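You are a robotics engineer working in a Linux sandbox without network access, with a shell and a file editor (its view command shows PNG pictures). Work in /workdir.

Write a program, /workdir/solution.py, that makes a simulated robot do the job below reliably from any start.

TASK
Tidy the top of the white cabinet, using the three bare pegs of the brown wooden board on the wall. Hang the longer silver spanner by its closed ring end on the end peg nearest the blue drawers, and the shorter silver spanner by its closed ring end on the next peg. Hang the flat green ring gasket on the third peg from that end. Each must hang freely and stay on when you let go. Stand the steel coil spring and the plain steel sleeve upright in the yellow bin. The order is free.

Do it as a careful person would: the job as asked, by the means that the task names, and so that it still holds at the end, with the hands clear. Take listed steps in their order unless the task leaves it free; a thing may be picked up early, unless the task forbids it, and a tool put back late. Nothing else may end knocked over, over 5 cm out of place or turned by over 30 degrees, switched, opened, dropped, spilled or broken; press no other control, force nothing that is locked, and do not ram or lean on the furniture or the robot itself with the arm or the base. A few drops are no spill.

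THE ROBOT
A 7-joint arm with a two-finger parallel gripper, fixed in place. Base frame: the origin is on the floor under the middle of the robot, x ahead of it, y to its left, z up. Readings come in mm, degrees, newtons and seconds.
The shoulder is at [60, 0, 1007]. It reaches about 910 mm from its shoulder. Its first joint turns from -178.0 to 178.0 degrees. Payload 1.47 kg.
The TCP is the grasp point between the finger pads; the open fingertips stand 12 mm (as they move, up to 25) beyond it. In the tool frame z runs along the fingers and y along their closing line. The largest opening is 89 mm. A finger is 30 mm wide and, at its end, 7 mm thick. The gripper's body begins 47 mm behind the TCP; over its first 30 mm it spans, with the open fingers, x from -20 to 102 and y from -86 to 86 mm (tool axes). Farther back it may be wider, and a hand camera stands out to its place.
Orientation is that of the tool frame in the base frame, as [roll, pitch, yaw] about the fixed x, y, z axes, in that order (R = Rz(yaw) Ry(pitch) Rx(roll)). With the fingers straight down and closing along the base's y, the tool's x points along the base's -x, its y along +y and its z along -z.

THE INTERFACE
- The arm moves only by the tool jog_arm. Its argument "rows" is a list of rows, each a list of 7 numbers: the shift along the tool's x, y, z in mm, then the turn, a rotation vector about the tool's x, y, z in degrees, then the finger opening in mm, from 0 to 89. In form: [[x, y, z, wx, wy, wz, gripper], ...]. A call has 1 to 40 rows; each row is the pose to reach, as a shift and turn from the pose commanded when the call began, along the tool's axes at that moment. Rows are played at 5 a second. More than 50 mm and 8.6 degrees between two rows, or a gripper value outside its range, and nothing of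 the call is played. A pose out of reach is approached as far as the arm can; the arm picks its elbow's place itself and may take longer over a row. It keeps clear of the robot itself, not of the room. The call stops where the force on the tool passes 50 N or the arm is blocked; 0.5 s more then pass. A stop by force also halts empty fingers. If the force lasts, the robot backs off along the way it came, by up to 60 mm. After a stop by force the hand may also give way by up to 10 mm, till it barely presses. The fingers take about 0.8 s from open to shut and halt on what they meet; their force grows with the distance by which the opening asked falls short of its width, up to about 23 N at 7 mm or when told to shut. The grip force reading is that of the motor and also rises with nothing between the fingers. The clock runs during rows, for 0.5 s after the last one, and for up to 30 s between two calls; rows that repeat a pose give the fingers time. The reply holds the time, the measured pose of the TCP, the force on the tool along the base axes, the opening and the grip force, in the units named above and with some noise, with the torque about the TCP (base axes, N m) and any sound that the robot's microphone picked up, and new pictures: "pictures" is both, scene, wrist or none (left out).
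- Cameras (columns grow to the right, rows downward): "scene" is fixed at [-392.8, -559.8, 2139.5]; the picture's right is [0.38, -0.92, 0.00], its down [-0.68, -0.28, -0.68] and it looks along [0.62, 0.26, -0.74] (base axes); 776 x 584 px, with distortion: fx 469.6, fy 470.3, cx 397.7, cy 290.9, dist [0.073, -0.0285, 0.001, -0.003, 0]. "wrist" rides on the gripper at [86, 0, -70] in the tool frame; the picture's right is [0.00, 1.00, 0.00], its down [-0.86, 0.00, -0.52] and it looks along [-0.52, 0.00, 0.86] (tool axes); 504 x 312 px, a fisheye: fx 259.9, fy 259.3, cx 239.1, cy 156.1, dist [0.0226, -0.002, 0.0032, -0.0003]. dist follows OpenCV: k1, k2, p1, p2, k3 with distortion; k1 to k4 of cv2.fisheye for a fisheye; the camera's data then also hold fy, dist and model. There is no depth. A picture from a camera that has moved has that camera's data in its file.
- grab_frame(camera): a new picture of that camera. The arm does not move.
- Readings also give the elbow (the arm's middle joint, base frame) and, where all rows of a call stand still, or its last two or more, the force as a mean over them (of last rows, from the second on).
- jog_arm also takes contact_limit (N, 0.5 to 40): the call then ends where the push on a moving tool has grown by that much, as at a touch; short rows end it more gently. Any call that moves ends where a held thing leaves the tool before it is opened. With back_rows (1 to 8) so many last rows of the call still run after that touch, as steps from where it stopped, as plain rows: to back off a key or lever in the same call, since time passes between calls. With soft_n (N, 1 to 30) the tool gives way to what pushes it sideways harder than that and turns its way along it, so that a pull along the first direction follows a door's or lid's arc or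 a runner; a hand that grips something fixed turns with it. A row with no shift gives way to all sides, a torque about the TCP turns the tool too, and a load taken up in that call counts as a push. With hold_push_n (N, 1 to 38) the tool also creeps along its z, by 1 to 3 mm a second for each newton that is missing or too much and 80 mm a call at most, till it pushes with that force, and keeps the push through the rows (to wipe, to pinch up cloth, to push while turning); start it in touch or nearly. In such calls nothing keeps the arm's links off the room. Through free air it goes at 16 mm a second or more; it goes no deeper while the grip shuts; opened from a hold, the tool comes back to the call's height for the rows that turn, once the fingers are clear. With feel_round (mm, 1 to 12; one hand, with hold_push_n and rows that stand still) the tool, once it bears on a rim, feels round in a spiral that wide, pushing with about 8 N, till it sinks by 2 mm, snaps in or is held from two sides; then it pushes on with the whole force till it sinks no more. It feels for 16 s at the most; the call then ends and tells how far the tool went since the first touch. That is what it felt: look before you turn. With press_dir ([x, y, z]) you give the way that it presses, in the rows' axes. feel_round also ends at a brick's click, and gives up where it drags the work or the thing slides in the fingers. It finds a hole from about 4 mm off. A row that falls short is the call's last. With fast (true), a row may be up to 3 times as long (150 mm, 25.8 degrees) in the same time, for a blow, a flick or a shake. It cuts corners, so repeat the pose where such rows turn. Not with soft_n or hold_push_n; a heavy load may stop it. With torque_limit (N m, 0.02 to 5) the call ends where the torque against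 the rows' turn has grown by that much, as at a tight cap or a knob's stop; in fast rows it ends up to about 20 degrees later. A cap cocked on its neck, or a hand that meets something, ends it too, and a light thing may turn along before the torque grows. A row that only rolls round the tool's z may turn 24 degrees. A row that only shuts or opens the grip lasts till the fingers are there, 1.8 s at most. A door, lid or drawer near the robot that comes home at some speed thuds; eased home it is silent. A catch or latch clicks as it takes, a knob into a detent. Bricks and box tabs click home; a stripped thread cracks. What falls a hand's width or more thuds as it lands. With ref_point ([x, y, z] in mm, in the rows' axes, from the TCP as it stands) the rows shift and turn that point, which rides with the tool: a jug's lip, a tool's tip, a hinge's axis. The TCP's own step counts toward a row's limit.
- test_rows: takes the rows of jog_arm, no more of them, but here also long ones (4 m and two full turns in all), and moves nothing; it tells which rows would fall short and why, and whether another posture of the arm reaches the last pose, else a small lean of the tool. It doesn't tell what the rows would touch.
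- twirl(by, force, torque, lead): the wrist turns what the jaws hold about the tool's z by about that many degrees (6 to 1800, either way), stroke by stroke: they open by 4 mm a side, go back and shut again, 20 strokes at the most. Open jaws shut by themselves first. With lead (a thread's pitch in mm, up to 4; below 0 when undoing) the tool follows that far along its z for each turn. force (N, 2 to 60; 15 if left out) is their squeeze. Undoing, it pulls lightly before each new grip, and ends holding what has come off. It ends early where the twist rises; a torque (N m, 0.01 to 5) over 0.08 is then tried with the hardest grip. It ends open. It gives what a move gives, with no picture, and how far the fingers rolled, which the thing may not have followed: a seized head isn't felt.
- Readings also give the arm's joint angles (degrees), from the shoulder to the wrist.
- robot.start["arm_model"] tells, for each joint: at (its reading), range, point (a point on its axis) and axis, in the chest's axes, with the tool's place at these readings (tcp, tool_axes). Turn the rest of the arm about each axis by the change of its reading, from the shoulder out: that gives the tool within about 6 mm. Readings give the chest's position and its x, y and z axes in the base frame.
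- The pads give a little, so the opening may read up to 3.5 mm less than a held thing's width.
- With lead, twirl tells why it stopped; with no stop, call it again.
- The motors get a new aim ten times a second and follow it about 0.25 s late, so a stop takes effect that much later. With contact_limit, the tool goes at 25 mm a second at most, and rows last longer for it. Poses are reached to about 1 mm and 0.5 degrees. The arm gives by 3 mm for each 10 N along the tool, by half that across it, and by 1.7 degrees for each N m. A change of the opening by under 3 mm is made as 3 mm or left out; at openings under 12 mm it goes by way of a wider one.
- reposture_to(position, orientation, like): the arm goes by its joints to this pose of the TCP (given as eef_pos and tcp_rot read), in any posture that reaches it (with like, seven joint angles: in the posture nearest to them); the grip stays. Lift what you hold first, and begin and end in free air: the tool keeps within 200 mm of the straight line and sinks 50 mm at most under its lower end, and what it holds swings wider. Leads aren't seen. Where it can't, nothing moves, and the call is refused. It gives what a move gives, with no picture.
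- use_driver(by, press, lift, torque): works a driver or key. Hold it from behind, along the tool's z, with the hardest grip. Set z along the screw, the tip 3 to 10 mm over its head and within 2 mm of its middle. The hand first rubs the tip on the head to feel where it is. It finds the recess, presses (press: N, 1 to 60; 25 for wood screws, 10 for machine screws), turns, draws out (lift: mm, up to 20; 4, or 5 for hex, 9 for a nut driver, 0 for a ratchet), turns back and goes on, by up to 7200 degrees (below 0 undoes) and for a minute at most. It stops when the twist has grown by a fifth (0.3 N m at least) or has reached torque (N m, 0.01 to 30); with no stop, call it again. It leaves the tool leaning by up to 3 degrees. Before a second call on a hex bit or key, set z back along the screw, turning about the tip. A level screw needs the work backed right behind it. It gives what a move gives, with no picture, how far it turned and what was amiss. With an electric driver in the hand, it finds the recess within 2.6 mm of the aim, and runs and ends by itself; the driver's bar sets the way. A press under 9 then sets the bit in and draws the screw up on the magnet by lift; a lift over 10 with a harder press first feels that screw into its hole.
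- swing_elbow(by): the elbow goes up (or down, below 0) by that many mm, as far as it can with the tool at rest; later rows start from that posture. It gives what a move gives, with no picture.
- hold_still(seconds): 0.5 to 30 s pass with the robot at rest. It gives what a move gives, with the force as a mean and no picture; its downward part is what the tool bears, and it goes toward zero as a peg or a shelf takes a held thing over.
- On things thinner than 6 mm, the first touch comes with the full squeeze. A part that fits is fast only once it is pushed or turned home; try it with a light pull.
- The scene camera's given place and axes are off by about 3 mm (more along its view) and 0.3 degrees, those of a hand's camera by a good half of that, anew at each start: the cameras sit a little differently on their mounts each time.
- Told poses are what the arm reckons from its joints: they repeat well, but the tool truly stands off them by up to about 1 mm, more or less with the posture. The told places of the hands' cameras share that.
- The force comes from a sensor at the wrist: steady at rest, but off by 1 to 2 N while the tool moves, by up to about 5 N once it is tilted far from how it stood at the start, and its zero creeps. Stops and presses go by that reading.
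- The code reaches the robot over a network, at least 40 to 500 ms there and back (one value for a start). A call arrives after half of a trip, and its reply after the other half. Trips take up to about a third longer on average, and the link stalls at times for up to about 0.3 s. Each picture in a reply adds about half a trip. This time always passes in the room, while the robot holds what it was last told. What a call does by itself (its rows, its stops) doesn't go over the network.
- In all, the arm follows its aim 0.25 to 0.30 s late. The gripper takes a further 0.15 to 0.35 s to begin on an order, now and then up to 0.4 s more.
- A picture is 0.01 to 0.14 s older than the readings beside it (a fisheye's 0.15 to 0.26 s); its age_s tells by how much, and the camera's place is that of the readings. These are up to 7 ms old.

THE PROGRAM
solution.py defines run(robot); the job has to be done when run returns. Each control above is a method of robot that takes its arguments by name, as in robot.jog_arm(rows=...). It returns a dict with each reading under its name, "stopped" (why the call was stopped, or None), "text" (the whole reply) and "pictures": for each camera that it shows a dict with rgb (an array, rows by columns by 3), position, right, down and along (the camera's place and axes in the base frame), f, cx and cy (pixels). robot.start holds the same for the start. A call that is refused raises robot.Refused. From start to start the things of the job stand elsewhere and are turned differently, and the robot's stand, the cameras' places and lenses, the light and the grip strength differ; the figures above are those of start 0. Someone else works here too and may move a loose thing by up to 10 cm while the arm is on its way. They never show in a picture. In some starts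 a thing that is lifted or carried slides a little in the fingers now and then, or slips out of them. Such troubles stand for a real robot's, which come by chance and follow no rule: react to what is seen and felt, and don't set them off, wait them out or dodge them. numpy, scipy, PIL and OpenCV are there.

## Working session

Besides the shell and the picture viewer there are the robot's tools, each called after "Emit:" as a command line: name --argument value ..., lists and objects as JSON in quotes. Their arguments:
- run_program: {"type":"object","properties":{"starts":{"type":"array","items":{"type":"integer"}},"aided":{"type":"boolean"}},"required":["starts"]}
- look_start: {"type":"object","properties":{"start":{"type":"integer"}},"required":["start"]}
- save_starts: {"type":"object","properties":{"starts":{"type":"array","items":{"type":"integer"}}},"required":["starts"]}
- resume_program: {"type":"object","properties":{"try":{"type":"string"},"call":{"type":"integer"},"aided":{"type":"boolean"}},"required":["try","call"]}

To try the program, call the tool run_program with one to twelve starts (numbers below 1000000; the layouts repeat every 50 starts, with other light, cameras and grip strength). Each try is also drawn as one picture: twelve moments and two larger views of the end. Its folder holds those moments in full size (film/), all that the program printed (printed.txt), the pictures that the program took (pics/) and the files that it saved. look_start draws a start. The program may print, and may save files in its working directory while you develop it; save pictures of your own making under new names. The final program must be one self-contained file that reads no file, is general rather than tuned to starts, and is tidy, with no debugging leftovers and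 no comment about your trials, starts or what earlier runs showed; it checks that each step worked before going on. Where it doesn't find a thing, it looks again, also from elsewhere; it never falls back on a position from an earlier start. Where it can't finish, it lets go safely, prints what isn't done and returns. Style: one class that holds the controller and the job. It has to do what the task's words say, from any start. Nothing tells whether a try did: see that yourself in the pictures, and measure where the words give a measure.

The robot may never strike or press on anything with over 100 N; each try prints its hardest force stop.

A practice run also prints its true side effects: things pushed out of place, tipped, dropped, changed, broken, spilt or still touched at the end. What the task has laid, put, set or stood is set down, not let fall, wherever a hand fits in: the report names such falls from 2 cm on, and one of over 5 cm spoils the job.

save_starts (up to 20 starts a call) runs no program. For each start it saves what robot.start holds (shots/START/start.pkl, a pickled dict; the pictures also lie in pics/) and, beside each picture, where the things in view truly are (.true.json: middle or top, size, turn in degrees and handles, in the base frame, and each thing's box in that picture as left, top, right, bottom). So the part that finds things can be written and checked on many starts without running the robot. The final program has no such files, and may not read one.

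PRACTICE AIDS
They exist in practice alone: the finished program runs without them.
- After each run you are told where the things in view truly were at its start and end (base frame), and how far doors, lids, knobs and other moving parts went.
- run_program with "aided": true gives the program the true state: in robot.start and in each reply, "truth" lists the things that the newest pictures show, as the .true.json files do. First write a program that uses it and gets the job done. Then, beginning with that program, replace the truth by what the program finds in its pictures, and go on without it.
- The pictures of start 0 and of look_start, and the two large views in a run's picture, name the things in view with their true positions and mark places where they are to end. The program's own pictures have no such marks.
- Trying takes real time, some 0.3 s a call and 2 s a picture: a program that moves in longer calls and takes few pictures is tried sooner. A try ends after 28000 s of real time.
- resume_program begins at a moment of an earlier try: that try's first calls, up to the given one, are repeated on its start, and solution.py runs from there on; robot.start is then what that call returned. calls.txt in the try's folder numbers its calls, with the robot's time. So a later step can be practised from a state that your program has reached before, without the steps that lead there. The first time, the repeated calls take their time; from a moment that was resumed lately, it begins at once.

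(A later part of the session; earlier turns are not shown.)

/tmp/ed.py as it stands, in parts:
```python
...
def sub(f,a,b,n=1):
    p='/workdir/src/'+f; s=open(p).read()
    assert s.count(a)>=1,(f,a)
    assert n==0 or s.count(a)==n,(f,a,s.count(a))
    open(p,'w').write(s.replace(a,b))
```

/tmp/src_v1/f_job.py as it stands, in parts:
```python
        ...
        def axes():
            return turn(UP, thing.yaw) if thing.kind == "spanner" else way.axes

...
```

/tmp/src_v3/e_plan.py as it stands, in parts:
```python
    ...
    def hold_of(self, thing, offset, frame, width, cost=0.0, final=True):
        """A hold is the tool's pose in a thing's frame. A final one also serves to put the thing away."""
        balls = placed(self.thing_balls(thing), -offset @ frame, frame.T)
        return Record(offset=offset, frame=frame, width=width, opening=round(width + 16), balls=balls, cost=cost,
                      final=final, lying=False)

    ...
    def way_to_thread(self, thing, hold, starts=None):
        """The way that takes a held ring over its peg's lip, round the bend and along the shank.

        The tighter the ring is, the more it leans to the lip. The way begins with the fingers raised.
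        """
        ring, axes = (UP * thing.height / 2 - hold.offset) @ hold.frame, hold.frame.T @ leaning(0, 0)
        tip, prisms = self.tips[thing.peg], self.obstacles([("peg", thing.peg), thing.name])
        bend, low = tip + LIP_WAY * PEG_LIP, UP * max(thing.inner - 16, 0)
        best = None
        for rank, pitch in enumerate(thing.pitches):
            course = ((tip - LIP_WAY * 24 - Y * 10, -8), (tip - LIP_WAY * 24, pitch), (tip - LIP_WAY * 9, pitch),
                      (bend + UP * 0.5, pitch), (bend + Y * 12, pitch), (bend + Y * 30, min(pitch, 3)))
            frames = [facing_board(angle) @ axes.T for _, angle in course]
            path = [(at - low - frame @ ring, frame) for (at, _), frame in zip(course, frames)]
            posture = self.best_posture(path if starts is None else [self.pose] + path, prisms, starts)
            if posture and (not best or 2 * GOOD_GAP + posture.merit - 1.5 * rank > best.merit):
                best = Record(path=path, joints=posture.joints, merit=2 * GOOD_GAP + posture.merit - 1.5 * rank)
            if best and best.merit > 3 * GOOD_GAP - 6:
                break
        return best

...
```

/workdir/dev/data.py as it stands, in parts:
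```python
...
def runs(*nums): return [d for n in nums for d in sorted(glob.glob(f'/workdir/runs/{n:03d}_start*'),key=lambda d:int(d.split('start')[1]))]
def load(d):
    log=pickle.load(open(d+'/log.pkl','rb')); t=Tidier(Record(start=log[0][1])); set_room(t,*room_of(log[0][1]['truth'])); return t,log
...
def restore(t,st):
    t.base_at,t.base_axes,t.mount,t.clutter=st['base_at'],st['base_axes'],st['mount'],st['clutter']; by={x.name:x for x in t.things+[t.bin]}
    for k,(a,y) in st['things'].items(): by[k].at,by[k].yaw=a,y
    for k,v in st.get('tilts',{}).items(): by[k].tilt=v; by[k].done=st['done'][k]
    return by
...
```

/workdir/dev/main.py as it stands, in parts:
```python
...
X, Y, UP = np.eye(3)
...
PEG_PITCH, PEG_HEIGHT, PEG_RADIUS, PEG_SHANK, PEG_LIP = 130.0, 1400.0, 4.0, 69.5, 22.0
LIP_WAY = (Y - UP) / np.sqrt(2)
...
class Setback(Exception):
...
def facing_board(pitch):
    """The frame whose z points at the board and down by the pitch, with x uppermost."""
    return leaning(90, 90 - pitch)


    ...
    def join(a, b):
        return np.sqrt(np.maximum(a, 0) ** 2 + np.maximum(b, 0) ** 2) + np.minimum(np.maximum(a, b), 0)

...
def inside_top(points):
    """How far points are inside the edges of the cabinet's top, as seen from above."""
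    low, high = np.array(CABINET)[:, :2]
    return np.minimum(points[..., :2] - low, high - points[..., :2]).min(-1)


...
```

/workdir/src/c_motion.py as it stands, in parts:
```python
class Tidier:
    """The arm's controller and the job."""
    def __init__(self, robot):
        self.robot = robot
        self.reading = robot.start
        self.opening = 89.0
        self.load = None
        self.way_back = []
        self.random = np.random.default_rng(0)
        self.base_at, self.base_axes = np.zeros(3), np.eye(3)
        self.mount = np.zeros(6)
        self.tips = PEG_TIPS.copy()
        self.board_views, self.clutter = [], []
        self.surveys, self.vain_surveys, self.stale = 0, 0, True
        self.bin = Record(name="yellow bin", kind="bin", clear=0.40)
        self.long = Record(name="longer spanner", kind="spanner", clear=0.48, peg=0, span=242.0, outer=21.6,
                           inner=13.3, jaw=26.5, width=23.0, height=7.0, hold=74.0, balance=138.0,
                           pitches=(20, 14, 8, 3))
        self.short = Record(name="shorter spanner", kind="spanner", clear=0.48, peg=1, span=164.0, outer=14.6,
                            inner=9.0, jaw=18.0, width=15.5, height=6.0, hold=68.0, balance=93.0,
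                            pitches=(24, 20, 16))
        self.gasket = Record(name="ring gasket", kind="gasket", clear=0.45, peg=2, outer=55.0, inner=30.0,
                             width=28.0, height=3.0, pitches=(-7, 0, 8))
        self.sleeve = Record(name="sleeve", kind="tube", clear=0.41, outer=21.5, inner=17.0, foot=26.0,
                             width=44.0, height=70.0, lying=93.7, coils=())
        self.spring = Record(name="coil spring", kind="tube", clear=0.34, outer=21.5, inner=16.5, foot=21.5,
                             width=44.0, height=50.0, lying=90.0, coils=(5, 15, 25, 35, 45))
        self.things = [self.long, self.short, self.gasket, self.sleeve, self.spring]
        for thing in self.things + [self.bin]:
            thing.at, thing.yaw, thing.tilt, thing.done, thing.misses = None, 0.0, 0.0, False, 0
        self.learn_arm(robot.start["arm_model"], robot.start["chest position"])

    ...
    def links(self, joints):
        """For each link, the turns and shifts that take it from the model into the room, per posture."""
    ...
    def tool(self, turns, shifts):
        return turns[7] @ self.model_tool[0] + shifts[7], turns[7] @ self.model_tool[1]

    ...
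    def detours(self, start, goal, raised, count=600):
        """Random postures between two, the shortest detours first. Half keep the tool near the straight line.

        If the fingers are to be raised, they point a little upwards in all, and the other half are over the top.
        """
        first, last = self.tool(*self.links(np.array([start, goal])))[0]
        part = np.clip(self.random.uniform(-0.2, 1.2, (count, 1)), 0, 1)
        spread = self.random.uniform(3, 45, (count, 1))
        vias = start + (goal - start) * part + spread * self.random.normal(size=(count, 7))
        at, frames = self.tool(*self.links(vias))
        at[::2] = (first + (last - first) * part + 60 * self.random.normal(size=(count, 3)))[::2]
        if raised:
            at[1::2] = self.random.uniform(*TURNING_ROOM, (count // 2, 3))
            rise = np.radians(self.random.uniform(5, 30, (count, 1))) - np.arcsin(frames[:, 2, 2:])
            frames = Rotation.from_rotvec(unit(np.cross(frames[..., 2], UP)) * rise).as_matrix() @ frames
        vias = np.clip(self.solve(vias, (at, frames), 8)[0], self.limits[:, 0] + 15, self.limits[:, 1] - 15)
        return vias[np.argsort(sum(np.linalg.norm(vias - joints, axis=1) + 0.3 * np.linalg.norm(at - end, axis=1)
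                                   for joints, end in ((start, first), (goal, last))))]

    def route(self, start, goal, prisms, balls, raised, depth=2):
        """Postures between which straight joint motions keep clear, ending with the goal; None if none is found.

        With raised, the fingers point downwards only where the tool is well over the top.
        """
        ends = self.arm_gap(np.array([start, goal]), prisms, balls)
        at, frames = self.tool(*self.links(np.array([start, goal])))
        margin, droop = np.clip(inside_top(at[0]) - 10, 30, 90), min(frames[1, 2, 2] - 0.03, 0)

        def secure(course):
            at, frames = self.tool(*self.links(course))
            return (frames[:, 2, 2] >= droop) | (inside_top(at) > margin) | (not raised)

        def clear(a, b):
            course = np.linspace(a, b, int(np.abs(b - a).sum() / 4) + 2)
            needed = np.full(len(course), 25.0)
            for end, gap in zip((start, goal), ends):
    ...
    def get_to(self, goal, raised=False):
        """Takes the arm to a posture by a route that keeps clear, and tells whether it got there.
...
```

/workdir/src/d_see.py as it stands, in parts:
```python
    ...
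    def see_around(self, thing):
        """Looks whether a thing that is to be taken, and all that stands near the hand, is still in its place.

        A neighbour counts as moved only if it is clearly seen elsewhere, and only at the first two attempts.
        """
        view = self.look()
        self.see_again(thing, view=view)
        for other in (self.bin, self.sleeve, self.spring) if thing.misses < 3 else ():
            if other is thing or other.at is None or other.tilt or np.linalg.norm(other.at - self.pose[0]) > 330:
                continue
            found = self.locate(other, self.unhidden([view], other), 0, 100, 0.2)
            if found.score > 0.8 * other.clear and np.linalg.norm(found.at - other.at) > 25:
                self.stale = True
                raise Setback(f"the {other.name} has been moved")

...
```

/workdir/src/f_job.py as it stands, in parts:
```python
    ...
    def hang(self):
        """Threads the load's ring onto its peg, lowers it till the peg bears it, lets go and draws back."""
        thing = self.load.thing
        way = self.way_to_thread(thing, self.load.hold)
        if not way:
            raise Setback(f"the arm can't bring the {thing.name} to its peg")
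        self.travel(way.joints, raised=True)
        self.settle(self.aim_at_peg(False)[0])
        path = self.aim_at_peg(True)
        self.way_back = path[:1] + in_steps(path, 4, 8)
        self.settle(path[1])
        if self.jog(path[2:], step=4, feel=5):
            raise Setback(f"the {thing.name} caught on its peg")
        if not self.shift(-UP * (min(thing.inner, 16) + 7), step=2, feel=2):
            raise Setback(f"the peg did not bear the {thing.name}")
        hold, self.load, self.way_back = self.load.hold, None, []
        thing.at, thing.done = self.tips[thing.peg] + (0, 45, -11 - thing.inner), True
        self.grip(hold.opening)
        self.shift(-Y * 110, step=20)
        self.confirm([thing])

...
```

```bash
cd /workdir; python - <<'E'
exec(open('/tmp/ed.py').read())
sub('d_see.py','found.score > 0.8 * other.clear','found.score > 0.75 * other.clear')
sub('c_motion.py','pitches=(-7, 0, 8))','pitches=(-24, -16, -8, 0, 8))')
sub('e_plan.py','(tip - LIP_WAY * 24 - Y * 10, -8)','(tip - LIP_WAY * 24 - Y * 10, min(pitch, -10))')
sub('c_motion.py','''        margin, droop = np.clip(inside_top(at[0]) - 10, 30, 90), min(frames[1, 2, 2] - 0.03, 0)
''','''        margin, rise = np.clip(inside_top(at[0]) - 10, 30, 90), frames[1, 2, 2] - 0.12
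''')
sub('c_motion.py','(frames[:, 2, 2] >= droop)','(frames[:, 2, 2] >= rise)')
sub('c_motion.py','''        first, last = self.tool(*self.links(np.array([start, goal])))[0]
''','''        (first, last), (_, final) = self.tool(*self.links(np.array([start, goal])))
''')
sub('c_motion.py','''            rise = np.radians(self.random.uniform(5, 30, (count, 1))) - np.arcsin(frames[:, 2, 2:])
''','''            rise = np.arcsin(final[2, 2]) + self.random.uniform(-0.08, 0.35, (count, 1)) - np.arcsin(frames[:, 2, 2:])
''')
sub('c_motion.py','they point a little upwards in all, and','they are at least as in the goal in all, and')
sub('c_motion.py','With raised, the fingers point downwards only where the tool is well over the top.','With raised, the fingers point much lower than at the goal only where the tool is well over the top.')
E
python dev/off.py; cat > dev/t16.py <<'E'
import sys; sys.path.insert(0,'/workdir/dev')
from data import *
part=int(sys.argv[1]); only=sys.argv[2] if len(sys.argv)>2 else ''
for d in runs(19,20,21)[part::2]:
    t,log=load(d)
    for i,(tag,r,st) in enumerate(log):
        if tag.startswith('hang>travel') and not log[i-1][0].startswith('hang'):
            st=log[i-1][2]; by=restore(t,st); t.reading=log[i-1][1]; t.stale=False
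            if only not in st['load'][0]: continue
            th=by[st['load'][0]]; hold=t.hold_of(th,st['load'][1],st['load'][2],th.width); t.load=Record(thing=th,hold=hold,width=th.width)
            t0=time.time(); way=t.way_to_thread(th,hold)
            if not way: print(d[-8:],th.name[:5],'NO WAY'); continue
            calls=[]; rt=[]
            def route(s,g,p,b,r,depth=2):
                if depth==2: calls.append(r)
                return Tidier.route(t,s,g,p,b,r,depth)
            t.route=route; t.sweep=lambda q: rt.append(q) or True; t.get_to(way.joints,True)
            s=f'{d[-4:]} {th.name[:5]} m {way.merit:.0f} p {-np.degrees(np.arcsin(way.path[2][1][2,2])):.0f} q {way.joints} n {len(calls)} {time.time()-t0:.0f}s'
            if rt:
                q=np.array([t.joints]+rt); at,fr=t.tool(*t.links(q)); s+=f' len {np.abs(np.diff(q,axis=0)).max(1).sum():.0f} '+' '.join(f'{a}{np.degrees(np.arcsin(f[2,2])):.0f}' for a,f in zip(at[1:-1],fr[1:-1]))
            print(s,'' if rt and calls[-1] else 'NO RAISED ROUTE',flush=True)
E
bash dev/two.sh t16 gasket
```

```text
art5 ring  m 36 p -16 q [  59.  -27.   13.  114.  132.   23. -123.] n 1 0s len 186 [ -69. -722. 1235.]26 
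rt13 ring  m 38 p -24 q [  46.  -33.   11.  125.  136.   42. -123.] n 1 0s len 175 [ -63. -765. 1178.]28 
rt15 ring  m 38 p -24 q [  -5.  -46.    4.  135.  123.   51. -109.] n 1 0s len 223 [ -36. -681. 1149.]24 
rt17 ring  m 35 p -16 q [  20.  -26.   13.  112.  140.   18. -132.] n 3 9s len 250 [ -14. -904. 1124.]9 [-126. -636. 1296.]15 
rt19 ring  m 37 p -24 q [  65.   -3.    2.   97.  142.   35. -138.] n 1 0s len 160 [ -63. -765. 1178.]28 
rt21 ring  m 38 p -24 q [  60.  -45.    5.  132.  135.   32. -125.] n 1 1s len 214 [   2. -987. 1181.]24 
rt23 ring  m 38 p -24 q [   0.  -22.   15.  115.  139.   42. -128.] n 1 1s len 240 [ -55. -720. 1137.]25 
rt25 ring  m 37 p -24 q [  23.  -10.   -4.  104.  138.   38. -134.] n 1 0s len 179 [ -69. -722. 1235.]34 
rt27 ring  m 38 p -24 q [  -5.  -39.    9.  130.  130.   49. -115.] n 1 0s len 243 [ -87. -698. 1228.]41 
rt29 ring  m 38 p -24 q [  60.  -45.    5.  132.  135.   32. -125.] n 1 0s len 201 [ -51. -650. 1133.]23 
art8 ring  m 38 p -24 q [   0.  -22.   15.  115.  139.   41. -128.] n 1 0s len 241 [ -54. -723. 1148.]26 
rt14 ring  m 38 p -24 q [   1.  -53.    7.  137.  126.   42. -110.] n 1 1s len 200 [ -75. -744. 1239.]43 [-151. -429. 1303.]35 
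rt16 ring  m 37 p -24 q [  65.   -3.    2.   96.  142.   35. -138.] n 1 0s len 153 [ -63. -765. 1178.]28 
rt18 ring  m 38 p -24 q [   8.  -34.   11.  124.  140.   37. -128.] n 1 0s len 206 [ -69. -722. 1235.]34 
rt20 ring  m 38 p -24 q [  46.  -33.   11.  125.  136.   42. -123.] n 1 0s len 205 [ -27. -755. 1125.]23 
rt22 ring  m 38 p -24 q [  -5.  -39.    9.  130.  130.   48. -115.] n 1 0s len 189 [ -63. -765. 1178.]28 
rt24 ring  m 38 p -24 q [  46.  -33.   11.  125.  136.   42. -123.] n 1 0s len 210 [ -27. -755. 1125.]23 
rt26 ring  m 38 p -24 q [   0.  -22.   15.  115.  139.   42. -128.] n 1 0s len 182 [ -63. -765. 1178.]28 
rt26 ring  m 38 p -24 q [   0.  -22.   15.  115.  139.   42. -128.] n 1 0s len 252 [ -48. -790. 1168.]27 
rt28 ring  m 38 p -24 q [  46.  -33.   11.  125.  136.   43. -122.] n 1 0s len 210 [ -27. -755. 1125.]23 
rt66 ring  m 37 p -24 q [  66.   -3.    2.   97.  142.   35. -138.] n 1 0s len 153 [ -63. -765. 1178.]28 
```

```bash
cd /workdir; python - <<'E'
exec(open('/tmp/ed.py').read())
sub('e_plan.py','''        The tighter the ring is, the more it leans to the lip. The way begins with the fingers raised.
''','''        The tighter the ring is, the more it leans to the lip; the wide gasket goes straight over it.
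        The way begins with the fingers raised, so that a load which slides goes deeper into them.
''')
sub('e_plan.py','''        bend, low = tip + LIP_WAY * PEG_LIP, UP * max(thing.inner - 16, 0)
        best = None
        for rank, pitch in enumerate(thing.pitches):
            course = ((tip - LIP_WAY * 24 - Y * 10, min(pitch, -10)), (tip - LIP_WAY * 24, pitch), (tip - LIP_WAY * 9, pitch),
                      (bend + UP * 0.5, pitch), (bend + Y * 12, pitch), (bend + Y * 30, min(pitch, 3)))
            frames = [facing_board(angle) @ axes.T for _, angle in course]
            path = [(at - low - frame @ ring, frame) for (at, _), frame in zip(course, frames)]
''','''        bend = tip + LIP_WAY * PEG_LIP
        course = np.array([tip - LIP_WAY * 24 - Y * 10, tip - LIP_WAY * 24, tip - LIP_WAY * 9,
                           bend + UP * 0.5, bend + Y * 12, bend + Y * 30])
        if thing.kind == "gasket":
            course[:3, 1], course[:, 2] = course[:3, 1] - 15, (tip[2] + bend[2]) / 2
        best = None
        for rank, pitch in enumerate(thing.pitches):
            angles = (min(pitch, -10), *[pitch] * 4, np.clip(pitch, -7, 3))
            frames = [facing_board(angle) @ axes.T for angle in angles]
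            path = [(at - frame @ ring, frame) for at, frame in zip(course, frames)]
''')
sub('f_job.py','(min(thing.inner, 16) + 7)','(thing.inner + 7)')
E
python dev/off.py; bash dev/two.sh t16 spanner | cut -c1-120; time bash dev/two.sh lie 30 > /tmp/lie0.txt; grep -c . /tmp/lie0.txt; grep -E "NOP|LOOP" /tmp/lie0.txt
```

```text
art5 longe m 37 p 20 q [  40.    7.   -2.   90.  107.   54. -105.] n 1 1s len 289 [ -66. -858. 1147.]17 [-120. -379. 126
art5 short m 37 p 24 q [  66.  -12.  -13.  107.  111.   39. -112.] n 1 1s len 286 [ -56. -734. 1205.]9 [ -32. -436. 1312
rt13 longe m 38 p 20 q [  29.   10.   -0.   86.  105.   63. -102.] n 1 5s len 309 [ -41. -872. 1105.]7 [ -38. -879. 1099
rt13 short m 37 p 24 q [  45.  -12.   -5.  109.  107.   52. -107.] n 1 2s len 269 [ -21. -752. 1138.]9 [ -18. -589. 1252
rt15 longe m 38 p 20 q [ -24.    5.   -4.   92.  103.   75. -101.] n 1 1s len 243 [ -71. -827. 1174.]24 
rt15 short m 38 p 24 q [ -30.  -19.    7.  116.  106.   71. -102.] n 1 1s len 285 [-124. -839. 1254.]10 
rt17 longe m 38 p 20 q [   1.    3.   -4.   94.  109.   51. -107.] n 1 1s len 167 [ -78. -875. 1210.]6 [ -51. -382. 1335
rt17 short m 38 p 24 q [   2.  -14.    7.  110.  116.   39. -112.] n 1 1s len 237 [ -93. -965. 1196.]15 
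rt19 longe m 37 p 14 q [  41.   22.   10.   69.  103.   42. -103.] n 1 1s len 246 [   6. -780. 1131.]9 [ -26. -515. 1246
rt19 short m 39 p 24 q [  62.    5.   -3.   89.  115.   34. -113.] n 1 0s len 162 [ -63. -814. 1138.]6 
rt19 short m 39 p 24 q [  62.    5.   -3.   89.  115.   34. -113.] n 1 0s len 157 [ -49. -762. 1170.]23 
rt21 longe m 37 p 20 q [  24.   -4.    3.  102.  105.   66. -104.] n 2 2s len 309 [ -40. -877. 1121.]1 [ -50. -497. 1264
rt21 short m 38 p 24 q [  30.  -26.    6.  121.  108.   57. -103.] n 1 0s len 232 [ -37. -809. 1110.]18 
rt23 longe m 37 p 20 q [ -16.   20.    7.   73.  102.   56. -100.] n 1 1s len 178 [ -63. -765. 1178.]14 [ -94. -372. 129
rt23 short m 38 p 24 q [  -7.   -2.    6.   98.  109.   49. -108.] n 1 0s len 160 [ -31. -734. 1187.]13 
rt25 longe m 38 p 20 q [  -7.   18.    6.   75.  104.   48. -103.] n 1 1s len 183 [  38. -786. 1136.]14 [-118. -736. 120
rt25 short m 36 p 24 q [  -2.   -1.   11.   96.  113.   39. -111.] n 1 2s len 286 [   4. -702. 1112.]15 [  34. -458. 115
rt27 longe m 38 p 20 q [ -20.    9.   -1.   88.  104.   69. -101.] n 1 0s len 297 [ -34. -884. 1111.]15 
rt27 short m 38 p 24 q [  -5.  -14.   -7.  111.  105.   59. -105.] n 1 0s len 277 [ -88. -742. 1181.]21 
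rt29 longe m 37 p 20 q [  23.   -4.    3.  102.  105.   66. -104.] n 2 4s len 334 [   6. -790. 1098.]-5 [-135. -530. 125
rt29 short m 38 p 24 q [  30.  -26.    6.  121.  108.   57. -104.] n 1 0s len 224 [ -17. -652. 1161.]29 
art8 longe m 38 p 20 q [ -28.   21.   24.   73.   96.   51. -101.] n 1 1s len 187 [ -63. -765. 1178.]14 [ -31. -320. 135
art8 short m 36 p 24 q [  -7.   -2.    6.   98.  109.   49. -108.] n 1 3s len 268 [ -58. -720. 1074.]8 [ -33. -428. 1239
rt14 longe m 37 p 20 q [ -15.   -4.  -10.  103.  103.   72. -102.] n 1 3s len 353 [ -76. -639. 1171.]15 [ -55. -422. 135
rt14 short m 39 p 24 q [ -24.  -28.    5.  123.  106.   66. -101.] n 1 1s len 243 [ -38. -716. 1148.]11 
rt16 longe m 37 p 14 q [  41.   22.   10.   69.  103.   42. -103.] n 1 1s len 199 [ -63. -765. 1178.]14 [ -94. -372. 129
rt16 short m 37 p 24 q [  62.    5.   -2.   89.  115.   34. -113.] n 1 2s len 286 [  22. -767. 1186.]11 [ -71. -444. 119
rt18 longe m 37 p 20 q [ -18.    5.    5.   92.  105.   60. -104.] n 1 2s len 295 [ -66. -858. 1147.]17 [-120. -379. 126
rt18 short m 38 p 24 q [ -11.  -16.    8.  112.  111.   51. -107.] n 1 1s len 275 [ -71. -831. 1172.]11 
rt20 longe m 39 p 20 q [  29.    9.   -0.   86.  105.   63. -102.] n 1 1s len 161 [ -76. -883. 1233.]11 [ -50. -385. 134
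rt20 short m 37 p 24 q [  45.  -12.   -5.  109.  107.   52. -107.] n 1 2s len 258 [ -31. -734. 1187.]13 [ -50. -465. 130
rt22 longe m 38 p 20 q [ -20.    9.   -1.   88.  104.   68. -101.] n 1 1s len 297 [ -34. -884. 1111.]15 
rt22 short m 38 p 24 q [  -5.  -14.   -7.  111.  105.   59. -105.] n 1 0s len 272 [ -88. -742. 1181.]21 
rt24 longe m 37 p 20 q [  29.    9.   -0.   87.  105.   63. -102.] n 1 1s len 286 [ -78. -736. 1106.]6 [ -51. -325. 1292
rt24 short m 39 p 24 q [  45.  -12.   -5.  109.  107.   52. -107.] n 1 1s len 151 [ -70. -791. 1202.]10 
rt26 longe m 36 p 20 q [-54.  34.  71.  74.  71.  35. -99.] n 1 1s len 300 [   6. -780. 1131.]9 [  -0. -386. 1228.]21 
rt26 short m 38 p 24 q [  -7.   -2.    6.   98.  109.   49. -108.] n 1 0s len 159 [ -43. -794. 1175.]11 
rt28 longe m 39 p 20 q [  29.    9.   -0.   86.  105.   63. -102.] n 1 1s len 181 [ -63. -765. 1178.]14 [ -45. -337. 132
rt28 short m 37 p 24 q [  45.  -12.   -5.  109.  107.   52. -107.] n 1 2s len 238 [ -86. -771. 1156.]14 [ -49. -456. 128
rt66 longe m 37 p 14 q [  41.   22.    9.   69.  103.   42. -103.] n 1 1s len 197 [ -63. -765. 1178.]14 [ -94. -372. 129
rt66 short m 37 p 24 q [  62.    5.   -3.   89.  115.   34. -113.] n 1 2s len 277 [  22. -767. 1186.]11 [-126. -466. 122
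60
23 spring x  144 y -1027 yaw -165 bin stand [-525. -684.]  NOPLAN 2s
28 spring x  343 y  -654 yaw   68     stand [-525. -584.]  NOPLAN 1s
23 spring x  347 y  -899 yaw   98     stand [-525. -684.]  NOPLAN 2s
 6 spring x  338 y  -964 yaw  -64     stand [-525. -584.]  NOPLAN 1s
14 spring x  339 y  -955 yaw  -40     stand [-475. -534.]  NOPLAN 2s
18 spring x  340 y -1035 yaw   56     stand [-475. -634.]  NOPLAN 1s
 9 sleeve x  333 y -1158 yaw  -63     stand [-525. -684.]  NOPLAN 2s
 0 spring x   95 y  -920 yaw -153 bin stand [-525. -584.]  NOPLAN 1s
10 spring x  237 y  -937 yaw  -80     stand [-575. -534.]  NOPLAN 1s
18 sleeve x  207 y -1180 yaw  -35     stand [-475. -634.]  NOPLAN 1s
 4 spring x  346 y -1135 yaw  -78     stand [-375. -434.]  NOPLAN 1s
12 spring x  339 y -1150 yaw  131     stand [-576. -634.]  NOPLAN 1s
10 spring x  282 y  -982 yaw  170     stand [-575. -534.]  NOPLAN 1s
 6 sleeve x  342 y  -905 yaw  -98     stand [-525. -584.]  NOPLAN 1s
 0 spring x  339 y -1172 yaw  147     stand [-525. -584.]  NOPLAN 1s
 1 sleeve x  324 y  -927 yaw   89     stand [-576. -634.]  NOPLAN 1s
13 spring x  148 y  -848 yaw  101     stand [-525. -584.]  NOPLAN 1s
 1 sleeve x  328 y  -957 yaw  -35     stand [-576. -634.]  NOPLAN 1s
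real	2m20.059s
user	3m48.916s
sys	0m6.262s
```

```bash
cd /workdir; ls; ls src dev runs | head -100; wc -l src/*.py; cat solution.py
```

```text
dev
pics
runs
shots
solution.py
src
start0
dev:
__pycache__
aided.py
carries.py
collect.py
data.py
feas.py
inhand.py
lib.py
lie.py
main.py
mont.py
mounts.pkl
off.py
ov.py
plotlay.py
rsum.py
showlog.py
slides.py
t1.py
t10.py
t11.py
t12.py
t13.py
t14.py
t15.py
t16.py
t17.py
t18.py
t19.py
t2.py
t20.py
t21.py
t22.py
t23.py
t24.py
t25.py
t26.py
t27.py
t28.py
t29.py
t3.py
t4.py
t5.py
t6.py
t7.py
t8.py
t9.py
traced.py
two.sh

runs:
003_start3
004_start3
005_start3
006_start3
007_start3
008_start3
009_start3
010_start3
011_start3
012_start3
013_start0
013_start19
013_start4
013_start8
014_start51
014_start52
014_start55
014_start56
014_start57
014_start59
014_start60
014_start61
014_start62
014_start63
014_start64
014_start65
015_start1
015_start2
016_start10
016_start11
016_start12
016_start13
016_start14
016_start5
016_start6
016_start7
016_start8
016_start9
017_start13
017_start5
017_start6
017_start8
018_start55
018_start58
018_start63
018_start64
019_start13
019_start14
  191 src/a_head.py
  170 src/b_vision.py
  370 src/c_motion.py
  393 src/d_see.py
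  269 src/e_plan.py
  211 src/f_job.py
 1604 total
import sys; sys.path.insert(0,'/workdir/dev')
from traced import run
```

```bash
cd /workdir; cat src/a_head.py src/b_vision.py
```

```text
"""Tidies the white cabinet: spanners and gasket onto the pegs, spring and sleeve into the bin.

Everything is reckoned in the room frame, in mm and degrees. Its origin is on the floor under the
root of the end peg; x runs along the board towards the blue drawers, y into the board, z up.
The cameras find that frame and the loose things. Each path is checked against a model of the arm,
the hand, the load and the room before the arm is sent along it.
"""
from functools import cache
from itertools import product
from types import SimpleNamespace as Record

import cv2
import numpy as np
from scipy.ndimage import map_coordinates
from scipy.optimize import least_squares
from scipy.spatial.transform import Rotation

X, Y, UP = np.eye(3)
AS_IT_IS = np.zeros((1, 3)), np.eye(3)[None]

# The fixed furniture, as (lowest corner, highest corner).
TOP = 900.0
BOARD = ((-716, 1, 1199), (66, 14, 1459))
DRAWERS = ((138, -1418, 1200), (372, -458, 1800))
HANDLES = ((100, -1395, 1241), (140, -480, 1740))
CABINET = ((-186, -1284, 0), (363, -585, TOP))
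CABINET_FRONT = ((-255, -1284, 0), (-186, -585, 875))
WALLS = (((-2000, 20, 0), (600, 300, 2500)), ((372, -2500, 0), (700, 300, 2500)))

# A peg is a level rod that ends in a lip, which is bent up by 45 degrees.
PEG_PITCH, PEG_HEIGHT, PEG_RADIUS, PEG_SHANK, PEG_LIP = 130.0, 1400.0, 4.0, 69.5, 22.0
LIP_WAY = (Y - UP) / np.sqrt(2)
PEG_TIPS = np.array([(-peg * PEG_PITCH, -PEG_SHANK, PEG_HEIGHT) for peg in range(3)]) - PEG_LIP * LIP_WAY

# The bin's outer half sizes, its heights and its wall. Its own x runs towards its low front.
BIN = Record(length=100.0, width=70.0, height=70.0, front=42.0, wall=4.0, lip=8.0)

# Capsules round the arm's links when all joints read zero: link, two ends from the shoulder, radius.
LINKS = ((2, (0, 75, 0), (0, 70, 110), 52), (2, (0, 70, 110), (0, 0, 170), 48),
         (3, (0, 0, 170), (52, 25, 293), 50), (3, (52, 25, 293), (52, -55, 293), 50),
         (4, (52, -62, 293), (-25, -58, 365), 46), (4, (-25, -58, 365), (-25, 0, 375), 47),
         (4, (-25, 0, 375), (-25, 0, 490), 45), (5, (-25, 0, 490), (-25, -45, 570), 42),
         (5, (-25, -45, 570), (-25, -45, 635), 40), (6, (-25, -35, 635), (-25, 25, 635), 43),
         (6, (-25, 10, 635), (-101, 0, 635), 43), (6, (-101, 0, 635), (-101, 0, 725), 40),
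         (6, (-25, 10, 640), (-90, 0, 700), 40))

# The hand's camera and its line of sight, in the tool frame.
CAMERA_AT, CAMERA_WAY = np.array([86.0, 0, -70]), np.array([-0.516, 0, 0.856])

# Where the hand's camera is aimed to see all of the top: x, y, its distance, and the tool's tilt.
STATIONS = ((-20, -720, 380, 35), (170, -720, 370, 62), (170, -930, 370, 62), (120, -1120, 380, 62),
            (-20, -980, 380, 40))

# The space over the top in which the hand is turned level before it takes a load out over the floor.
TURNING_ROOM = ((-90, -1000, 1050), (70, -680, 1250))

# The farthest that the wrist gets from the shoulder.
REACH = 720.0

# Holds on a standing tube: how far under its top, which point of the pads lies there, and the cost.
UPRIGHT_HOLDS = ((18, (0, 0, 8), 0), (9, (0, 0, 12), 3), (6, (-6, 0, 13), 7))

# Holds on a lying tube: the tool's tilt from the tube's axis, and its roll. At a roll of 90 it takes the two ends.
LYING_HOLDS = (*product((56, 65, 75, 90, 105, 120, 135, 145, 155), [0]), (90, 90), (90, -90),
               *product((22, 29, 36, 45, 60, 75, 90, 105, 120), [180]))

# Merits are counted in mm of clearance.
LEAST_GAP, GOOD_GAP, EASY, PARKING_COST = 3.0, 14.0, 28.0, 8.0

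MOST_SETBACKS, MOST_VAIN_SURVEYS = 30, 3


class Setback(Exception):
    """A step did not work; the text says what was seen or felt."""


def unit(vector):
    return np.asarray(vector, float) / np.linalg.norm(vector, axis=-1, keepdims=True)


def heading(degrees):
    """Level unit vectors at these angles from x."""
    angle = np.radians(degrees)
    return np.stack([np.cos(angle), np.sin(angle), 0 * angle], -1)


def bearing(vector):
    return np.degrees(np.arctan2(vector[1], vector[0]))


def turn(axis, degrees):
    return Rotation.from_rotvec(unit(axis) * np.radians(degrees)).as_matrix()


def aim(z, x):
    """The frame with this z whose x lies nearest to the given one."""
    z = unit(z)
    x = unit(x - np.dot(x, z) * z)
    return np.column_stack([x, np.cross(z, x), z])


def leaning(azimuth, tilt):
    """The tool frame that leans from straight down towards the azimuth, camera uppermost."""
    return turn(UP, azimuth) @ turn(-Y, tilt) * (1, -1, -1)


def axes_of(thing):
    """A thing's own axes. A tube's z runs from its foot to its top; where it lies, its x points down."""
    return turn(UP, thing.yaw) @ turn(Y, thing.tilt)


def facing_board(pitch):
    """The frame whose z points at the board and down by the pitch, with x uppermost."""
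    return leaning(90, 90 - pitch)


def in_steps(poses, step, angle):
    """The poses after the first, with so many put between that no step is longer than given."""
    steps = []
    for (start, first), (end, last) in zip(poses, poses[1:]):
        twist = Rotation.from_matrix(first.T @ last).as_rotvec()
        count = int(np.ceil(max(np.linalg.norm(end - start) / step,
                                np.degrees(np.linalg.norm(twist)) / angle, 1e-6)))
        steps += [(start + (end - start) * part, first @ Rotation.from_rotvec(twist * part).as_matrix())
                  for part in np.arange(1, count + 1) / count]
    return steps


def capsule(start, end, radius):
    """A row of balls (x, y, z, radius) from start to end."""
    count = int(np.linalg.norm(np.subtract(end, start)) / radius * 1.2) + 2
    return np.column_stack([np.linspace(start, end, count), np.full(count, radius)])


def prism(middle, half, yaw=0.0, rounding=0.0):
    """An upright block, grown sideways by the rounding."""
    return [*middle, *half, np.radians(yaw), rounding]


def block(corners, grown=0.0):
    low, high = np.array(corners, float)
    return prism((low + high) / 2, (high - low) / 2 + grown)


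def gaps(points, prisms):
    """The signed distance from each point to the nearest of the prisms; 120 if it is more."""
    prisms = np.array(prisms, np.float32)
    low, high = points.reshape(-1, 3).min(0), points.reshape(-1, 3).max(0)
    sine, extent = np.abs(np.sin(prisms[:, 6:7])), prisms[:, 3:6] + prisms[:, 7:]
    extent = extent + sine * prisms[:, [4, 3, 5]] + 120
    near = ((prisms[:, :3] + extent > low) & (prisms[:, :3] - extent < high)).all(1)
    x, y, z, half_x, half_y, half_z, yaw, rounding = prisms[near].T
    points = points.astype(np.float32)[..., None, :]
    dx, dy = points[..., 0] - x, points[..., 1] - y
    along = np.abs(dx * np.cos(yaw) + dy * np.sin(yaw)) - half_x
    across = np.abs(dy * np.cos(yaw) - dx * np.sin(yaw)) - half_y

    def join(a, b):
        return np.sqrt(np.maximum(a, 0) ** 2 + np.maximum(b, 0) ** 2) + np.minimum(np.maximum(a, b), 0)

    return join(join(along, across) - rounding, np.abs(points[..., 2] - z) - half_z).min(-1, initial=120)


def inside_top(points):
    """How far points are inside the edges of the cabinet's top, as seen from above."""
    low, high = np.array(CABINET)[:, :2]
    return np.minimum(points[..., :2] - low, high - points[..., :2]).min(-1)


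def fingertip(opening):
    """How far the fingertips stand beyond the TCP; they swing on links of 55 mm."""
    return np.sqrt(55.0 ** 2 - (opening / 2 - 9) ** 2) - 30


@cache
def hand_balls(opening):
    """Balls that fill the wrist, the gripper and its camera, in the tool frame."""
    tip, half = fingertip(opening), opening / 2
    finger = [capsule((-11.5, half + 3.5, tip - back), (11.5, half + 3.5, tip - back), 3.5) for back in (3, 8)]
    finger += [capsule((x, half + 7, tip - 16), (x, half + 7, tip - 42), 7.5) for x in (-8.5, 0, 8.5)]
    for x in (-6, 6):
        knuckle = (x, half + 43 - 0.11 * opening, tip - 65 - 0.16 * opening)
        finger += [capsule((x, half + 9, tip - 44), knuckle, 9), capsule(knuckle, (x, 45, -88), 9)]
    finger = np.vstack(finger)
    body = [capsule((x, -43, -54), (x, 43, -54), 9) for x in (-11, 11)]
    body += [capsule((0, radius - 54, z), (0, 54 - radius, z), radius)
             for z, radius in ((-68, 23), (-88, 28), (-110, 33), (-135, 39), (-165, 41))]
    body.append(capsule((0, 0, -190), (0, 0, -247), 40))
    camera = [capsule((86, 0, -70), (90, 0, -76), 20), capsule((35, 0, -130), (80, 0, -85), 8)]
    return np.vstack([finger, finger * (1, -1, 1, 1), *body, *camera])



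# An outline is a list of parts (look, samples). A sample is a point on an edge, the edge's way, and two
# normals: the edge shows where the first faces the camera and the second does not. A null normal sets no terms.
# A look weighs the logarithms of red, green and blue. Under "plain" any edge counts; under the others,
# the colour has to be on the edge's left.
LOOKS = {"plain": ((1 / 3, 1 / 3, 1 / 3), (0.5, 0, -0.5)), "warm": ((1, 0, -1),), "cold": ((-1, 0, 1),),
         "green": ((-1, 1, 0),), "light": ((1 / 3, 1 / 3, 1 / 3),)}

# A "ribbed" part stands for coils, which may be turned in any way: any edge within the play counts, but for less.
RIB_PLAY, RIB_WORTH = 2.0, 0.75


def line(start, end, count, front=0.0, back=0.0):
    samples = np.zeros((count, 4, 3))
    samples[:, 0] = np.linspace(start, end, 2 * count + 1)[1::2]
    samples[:, 1], samples[:, 2], samples[:, 3] = unit(np.subtract(end, start)), front, back
    return samples


def arc(middle, radius, count, start=0, end=360):
    outward = heading(np.linspace(start, end, 2 * count + 1)[1::2])
    return np.stack([middle + radius * outward, np.cross(UP, outward) * np.sign(end - start), 0 * outward, 0 * outward], 1)


def tube_end(middle, normal, outer, inner):
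    """A tube's end: its two rims where it faces the camera, and the near side of the outer one where it doesn't."""
    face, side = np.vstack([arc(middle, outer, 24), arc(middle, inner, 18)]), arc(middle, outer, 24)
    face[:, 2], side[:, 2], side[:, 3] = normal, unit(side[:, 0] - middle), normal
    return face, side


def solid(side, across, spacing):
    """The rim of a convex solid: one side's corners, clockwise as seen from outside it, and the way across."""
    side, samples = np.array(side, float), []
    ways = unit(np.roll(side, -1, 0) - side)
    normals, inward = unit(np.cross(ways, across)), unit(across)
    for corner, following, normal, before in zip(side, np.roll(side, -1, 0), normals, np.roll(normals, 1, 0)):
        for start, end, one, other in ((corner, following, normal, -inward), (corner + across, corner, normal, before),
                                       (following + across, corner + across, normal, inward)):
            count = int(np.linalg.norm(end - start) / spacing) + 1
            samples += [line(start, end, count, one, other), line(end, start, count, other, one)]
    return np.vstack(samples)


def box(corners, spacing):
    (left, front, low), (right, back, high) = corners
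    return solid([(left, front, low), (left, front, high), (right, front, high), (right, front, low)],
                 Y * (back - front), spacing)


def outline_of(thing, lying=False):
    """The edges by which a thing is known, in its own frame."""
    if thing.kind == "bin":
        length, width, height = BIN.length - 1, BIN.width - 2, BIN.height - 3
        side = [(-length, -width, 0), (-length - BIN.lip, -width, height), (length, -width, height), (length, -width, 0)]
        rim = solid(side, 2 * width * Y, 25)
        front = np.array([(length, -width, BIN.front), (length, width, BIN.front)])
        return [("warm", rim[(rim[:, 0, 0] < length) | (rim[:, 0, 2] < height)]), ("plain", line(*front, 12))]
    top = UP * (thing.height - 1)
    if thing.kind == "gasket":
        return [("green", np.vstack([arc(top, thing.outer, 36), arc(top, thing.inner, 20, 360, 0)]))]
    if thing.kind == "spanner":
        jaw, edges = top - X * thing.span, [arc(top, thing.outer, 18, -140, 140), arc(top, thing.inner, 18)]
        for side in (-1, 1):
            beside, mouth = Y * side * thing.width / 2 + UP * thing.height / 2, jaw + Y * side * (thing.inner - 0.3)
            edges += [line(beside - X * thing.outer, beside - X * (thing.span - thing.jaw), 14),
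                      arc(jaw, thing.jaw, 8, side * 35, side * 150), line(mouth - X * 0.85 * thing.jaw, mouth, 3),
                      line(mouth + X, jaw + X * 0.56 * thing.inner, 2)]
        return [("plain", np.vstack(edges))]
    upper, lower = tube_end(top, UP, thing.outer, thing.inner), tube_end(UP * 1.5, -UP, thing.foot, thing.inner)
    edges = [line(Y * side * thing.outer + UP * 8, Y * side * thing.outer + top, 10) for side in (-1, 1)]
    parts = [("plain", np.vstack(edges + [upper[0], lower[1]] + [upper[1], lower[0]] * lying))]
    if lying and thing.coils:
        ribs = np.vstack([arc(UP * z, thing.outer - 1, 8, 110, 250) for z in thing.coils])
        ribs[:, 2] = unit(ribs[:, 0] * (1, 1, 0))
        parts.append(("ribbed", ribs))
    return parts


def posed(thing, axes):
    """What its outline needs of a thing's axes: of a tube, only the one that it is round about."""
    return axes[..., 2] if thing.kind == "tube" else axes


def pixels(view, points):
    """The columns and rows at which points, given in a camera's own axes, show in its picture."""
    x, y, z = np.moveaxis(points, -1, 0)
    k = [float(value) for value in view.dist]
    if view.model == "fisheye":
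        off = np.hypot(x, y) + 1e-3
        angle = np.arctan2(off, z)
        square = np.minimum(angle * angle, 2)
        scale = angle * (1 + square * (k[0] + square * (k[1] + square * (k[2] + square * k[3])))) / off
        x, y = x * scale, y * scale
    else:
        x, y = x / np.maximum(z, 1), y / np.maximum(z, 1)
        square = np.minimum(x * x + y * y, 2)
        scale = 1 + square * (k[0] + square * (k[1] + square * k[4])) + 2 * (k[2] * y + k[3] * x)
        x, y = x * scale + k[3] * square, y * scale + k[2] * square
    return view.cx - 0.5 + view.f * x, view.cy - 0.5 + view.fy * y


def edge_table(view, look, spread):
    """For 16 ways, how clear an edge running that way is within the spread of each pixel, from 0 to 255."""
    if (look, spread) in view.tables:
        return view.tables[look, spread]
    if spread:
        disc = cv2.getStructuringElement(cv2.MORPH_ELLIPSE, (2 * spread + 1,) * 2)
        table = [cv2.dilate(layer, disc) for layer in edge_table(view, look, 0)]
    else:
        layers = [view.logs @ np.float32(weights) for weights in LOOKS[look]]
        slopes = np.array([[cv2.Scharr(layer, -1, *way, scale=1 / 32) for way in ((1, 0), (0, 1))] for layer in layers])
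        steep = np.sqrt((slopes ** 2).sum((0, 1))) + 1e-6
        clear = 255 * steep / (cv2.dilate(steep, np.ones((5, 5))) + 0.025)
        table = []
        for x, y, _ in heading(np.arange(16) * 22.5).tolist():
            across = (slopes[:, 0] * y - slopes[:, 1] * x) / steep
            table.append(clear * ((across if look == "plain" else np.maximum(across, 0)) ** 2).sum(0) ** 2)
    view.tables[look, spread] = np.array(table, np.uint8)
    return view.tables[look, spread]


def turns_about(axis, degrees):
    return Rotation.from_rotvec(np.radians(degrees)[:, None] * axis).as_matrix()


def sixteenth(angle):
    return np.round(angle * (8 / np.pi)).astype(int) % 16


def placed(balls, at, axes):
    return np.column_stack([at + balls[:, :3] @ axes.T, balls[:, 3]])


def peg_outline():
    """A peg's edges about its tip, as seen from the front."""
    axes = aim(-LIP_WAY, X)
    edges = [arc(0 * UP, PEG_RADIUS, 14) @ axes.T]
    for side in (-1, 1):
        beside = X * side * PEG_RADIUS
        bend = beside + LIP_WAY * PEG_LIP
        edges += [line(beside, bend, 3), line(bend, bend + Y * PEG_SHANK, 6)]
    return np.vstack(edges)


def top_outline(count):
    (left, front, _), (right, back, _) = CABINET
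    corners = np.array([(left, front, TOP), (right, front, TOP), (right, back, TOP), (left, back, TOP)])
    return np.vstack([line(start, end, count) for start, end in zip(corners, np.roll(corners, -1, 0))])


def furniture_outline():
    """The room's large edges, by which it is found from afar."""
    return [("warm", box(BOARD, 40)), ("cold", box(np.add(DRAWERS, (14 * X, 0 * X)), 70)), ("light", top_outline(12))]


def room_outline():
    """The edges by which the room is measured from nearby."""
    pegs = [peg_outline() + np.outer((1, 0, 0, 0), tip) for tip in PEG_TIPS]
    return [("warm", box(BOARD, 15)), ("light", top_outline(25)), ("plain", np.vstack(pegs))]


@cache
def bin_balls():
    """Balls that fill the bin's walls, in its own frame."""
    corners = [np.array((x * (BIN.length - 2), y * (BIN.width - 2), 0)) for x, y in ((1, 1), (-1, 1), (-1, -1), (1, -1))]
    heights = (BIN.height, BIN.height, BIN.height, BIN.front)
    return np.vstack([capsule(start + UP * z, end + UP * z, 5) for start, end, height
                      in zip(corners, np.roll(corners, -1, 0), heights) for z in np.linspace(4, height - 3, 9)])
```

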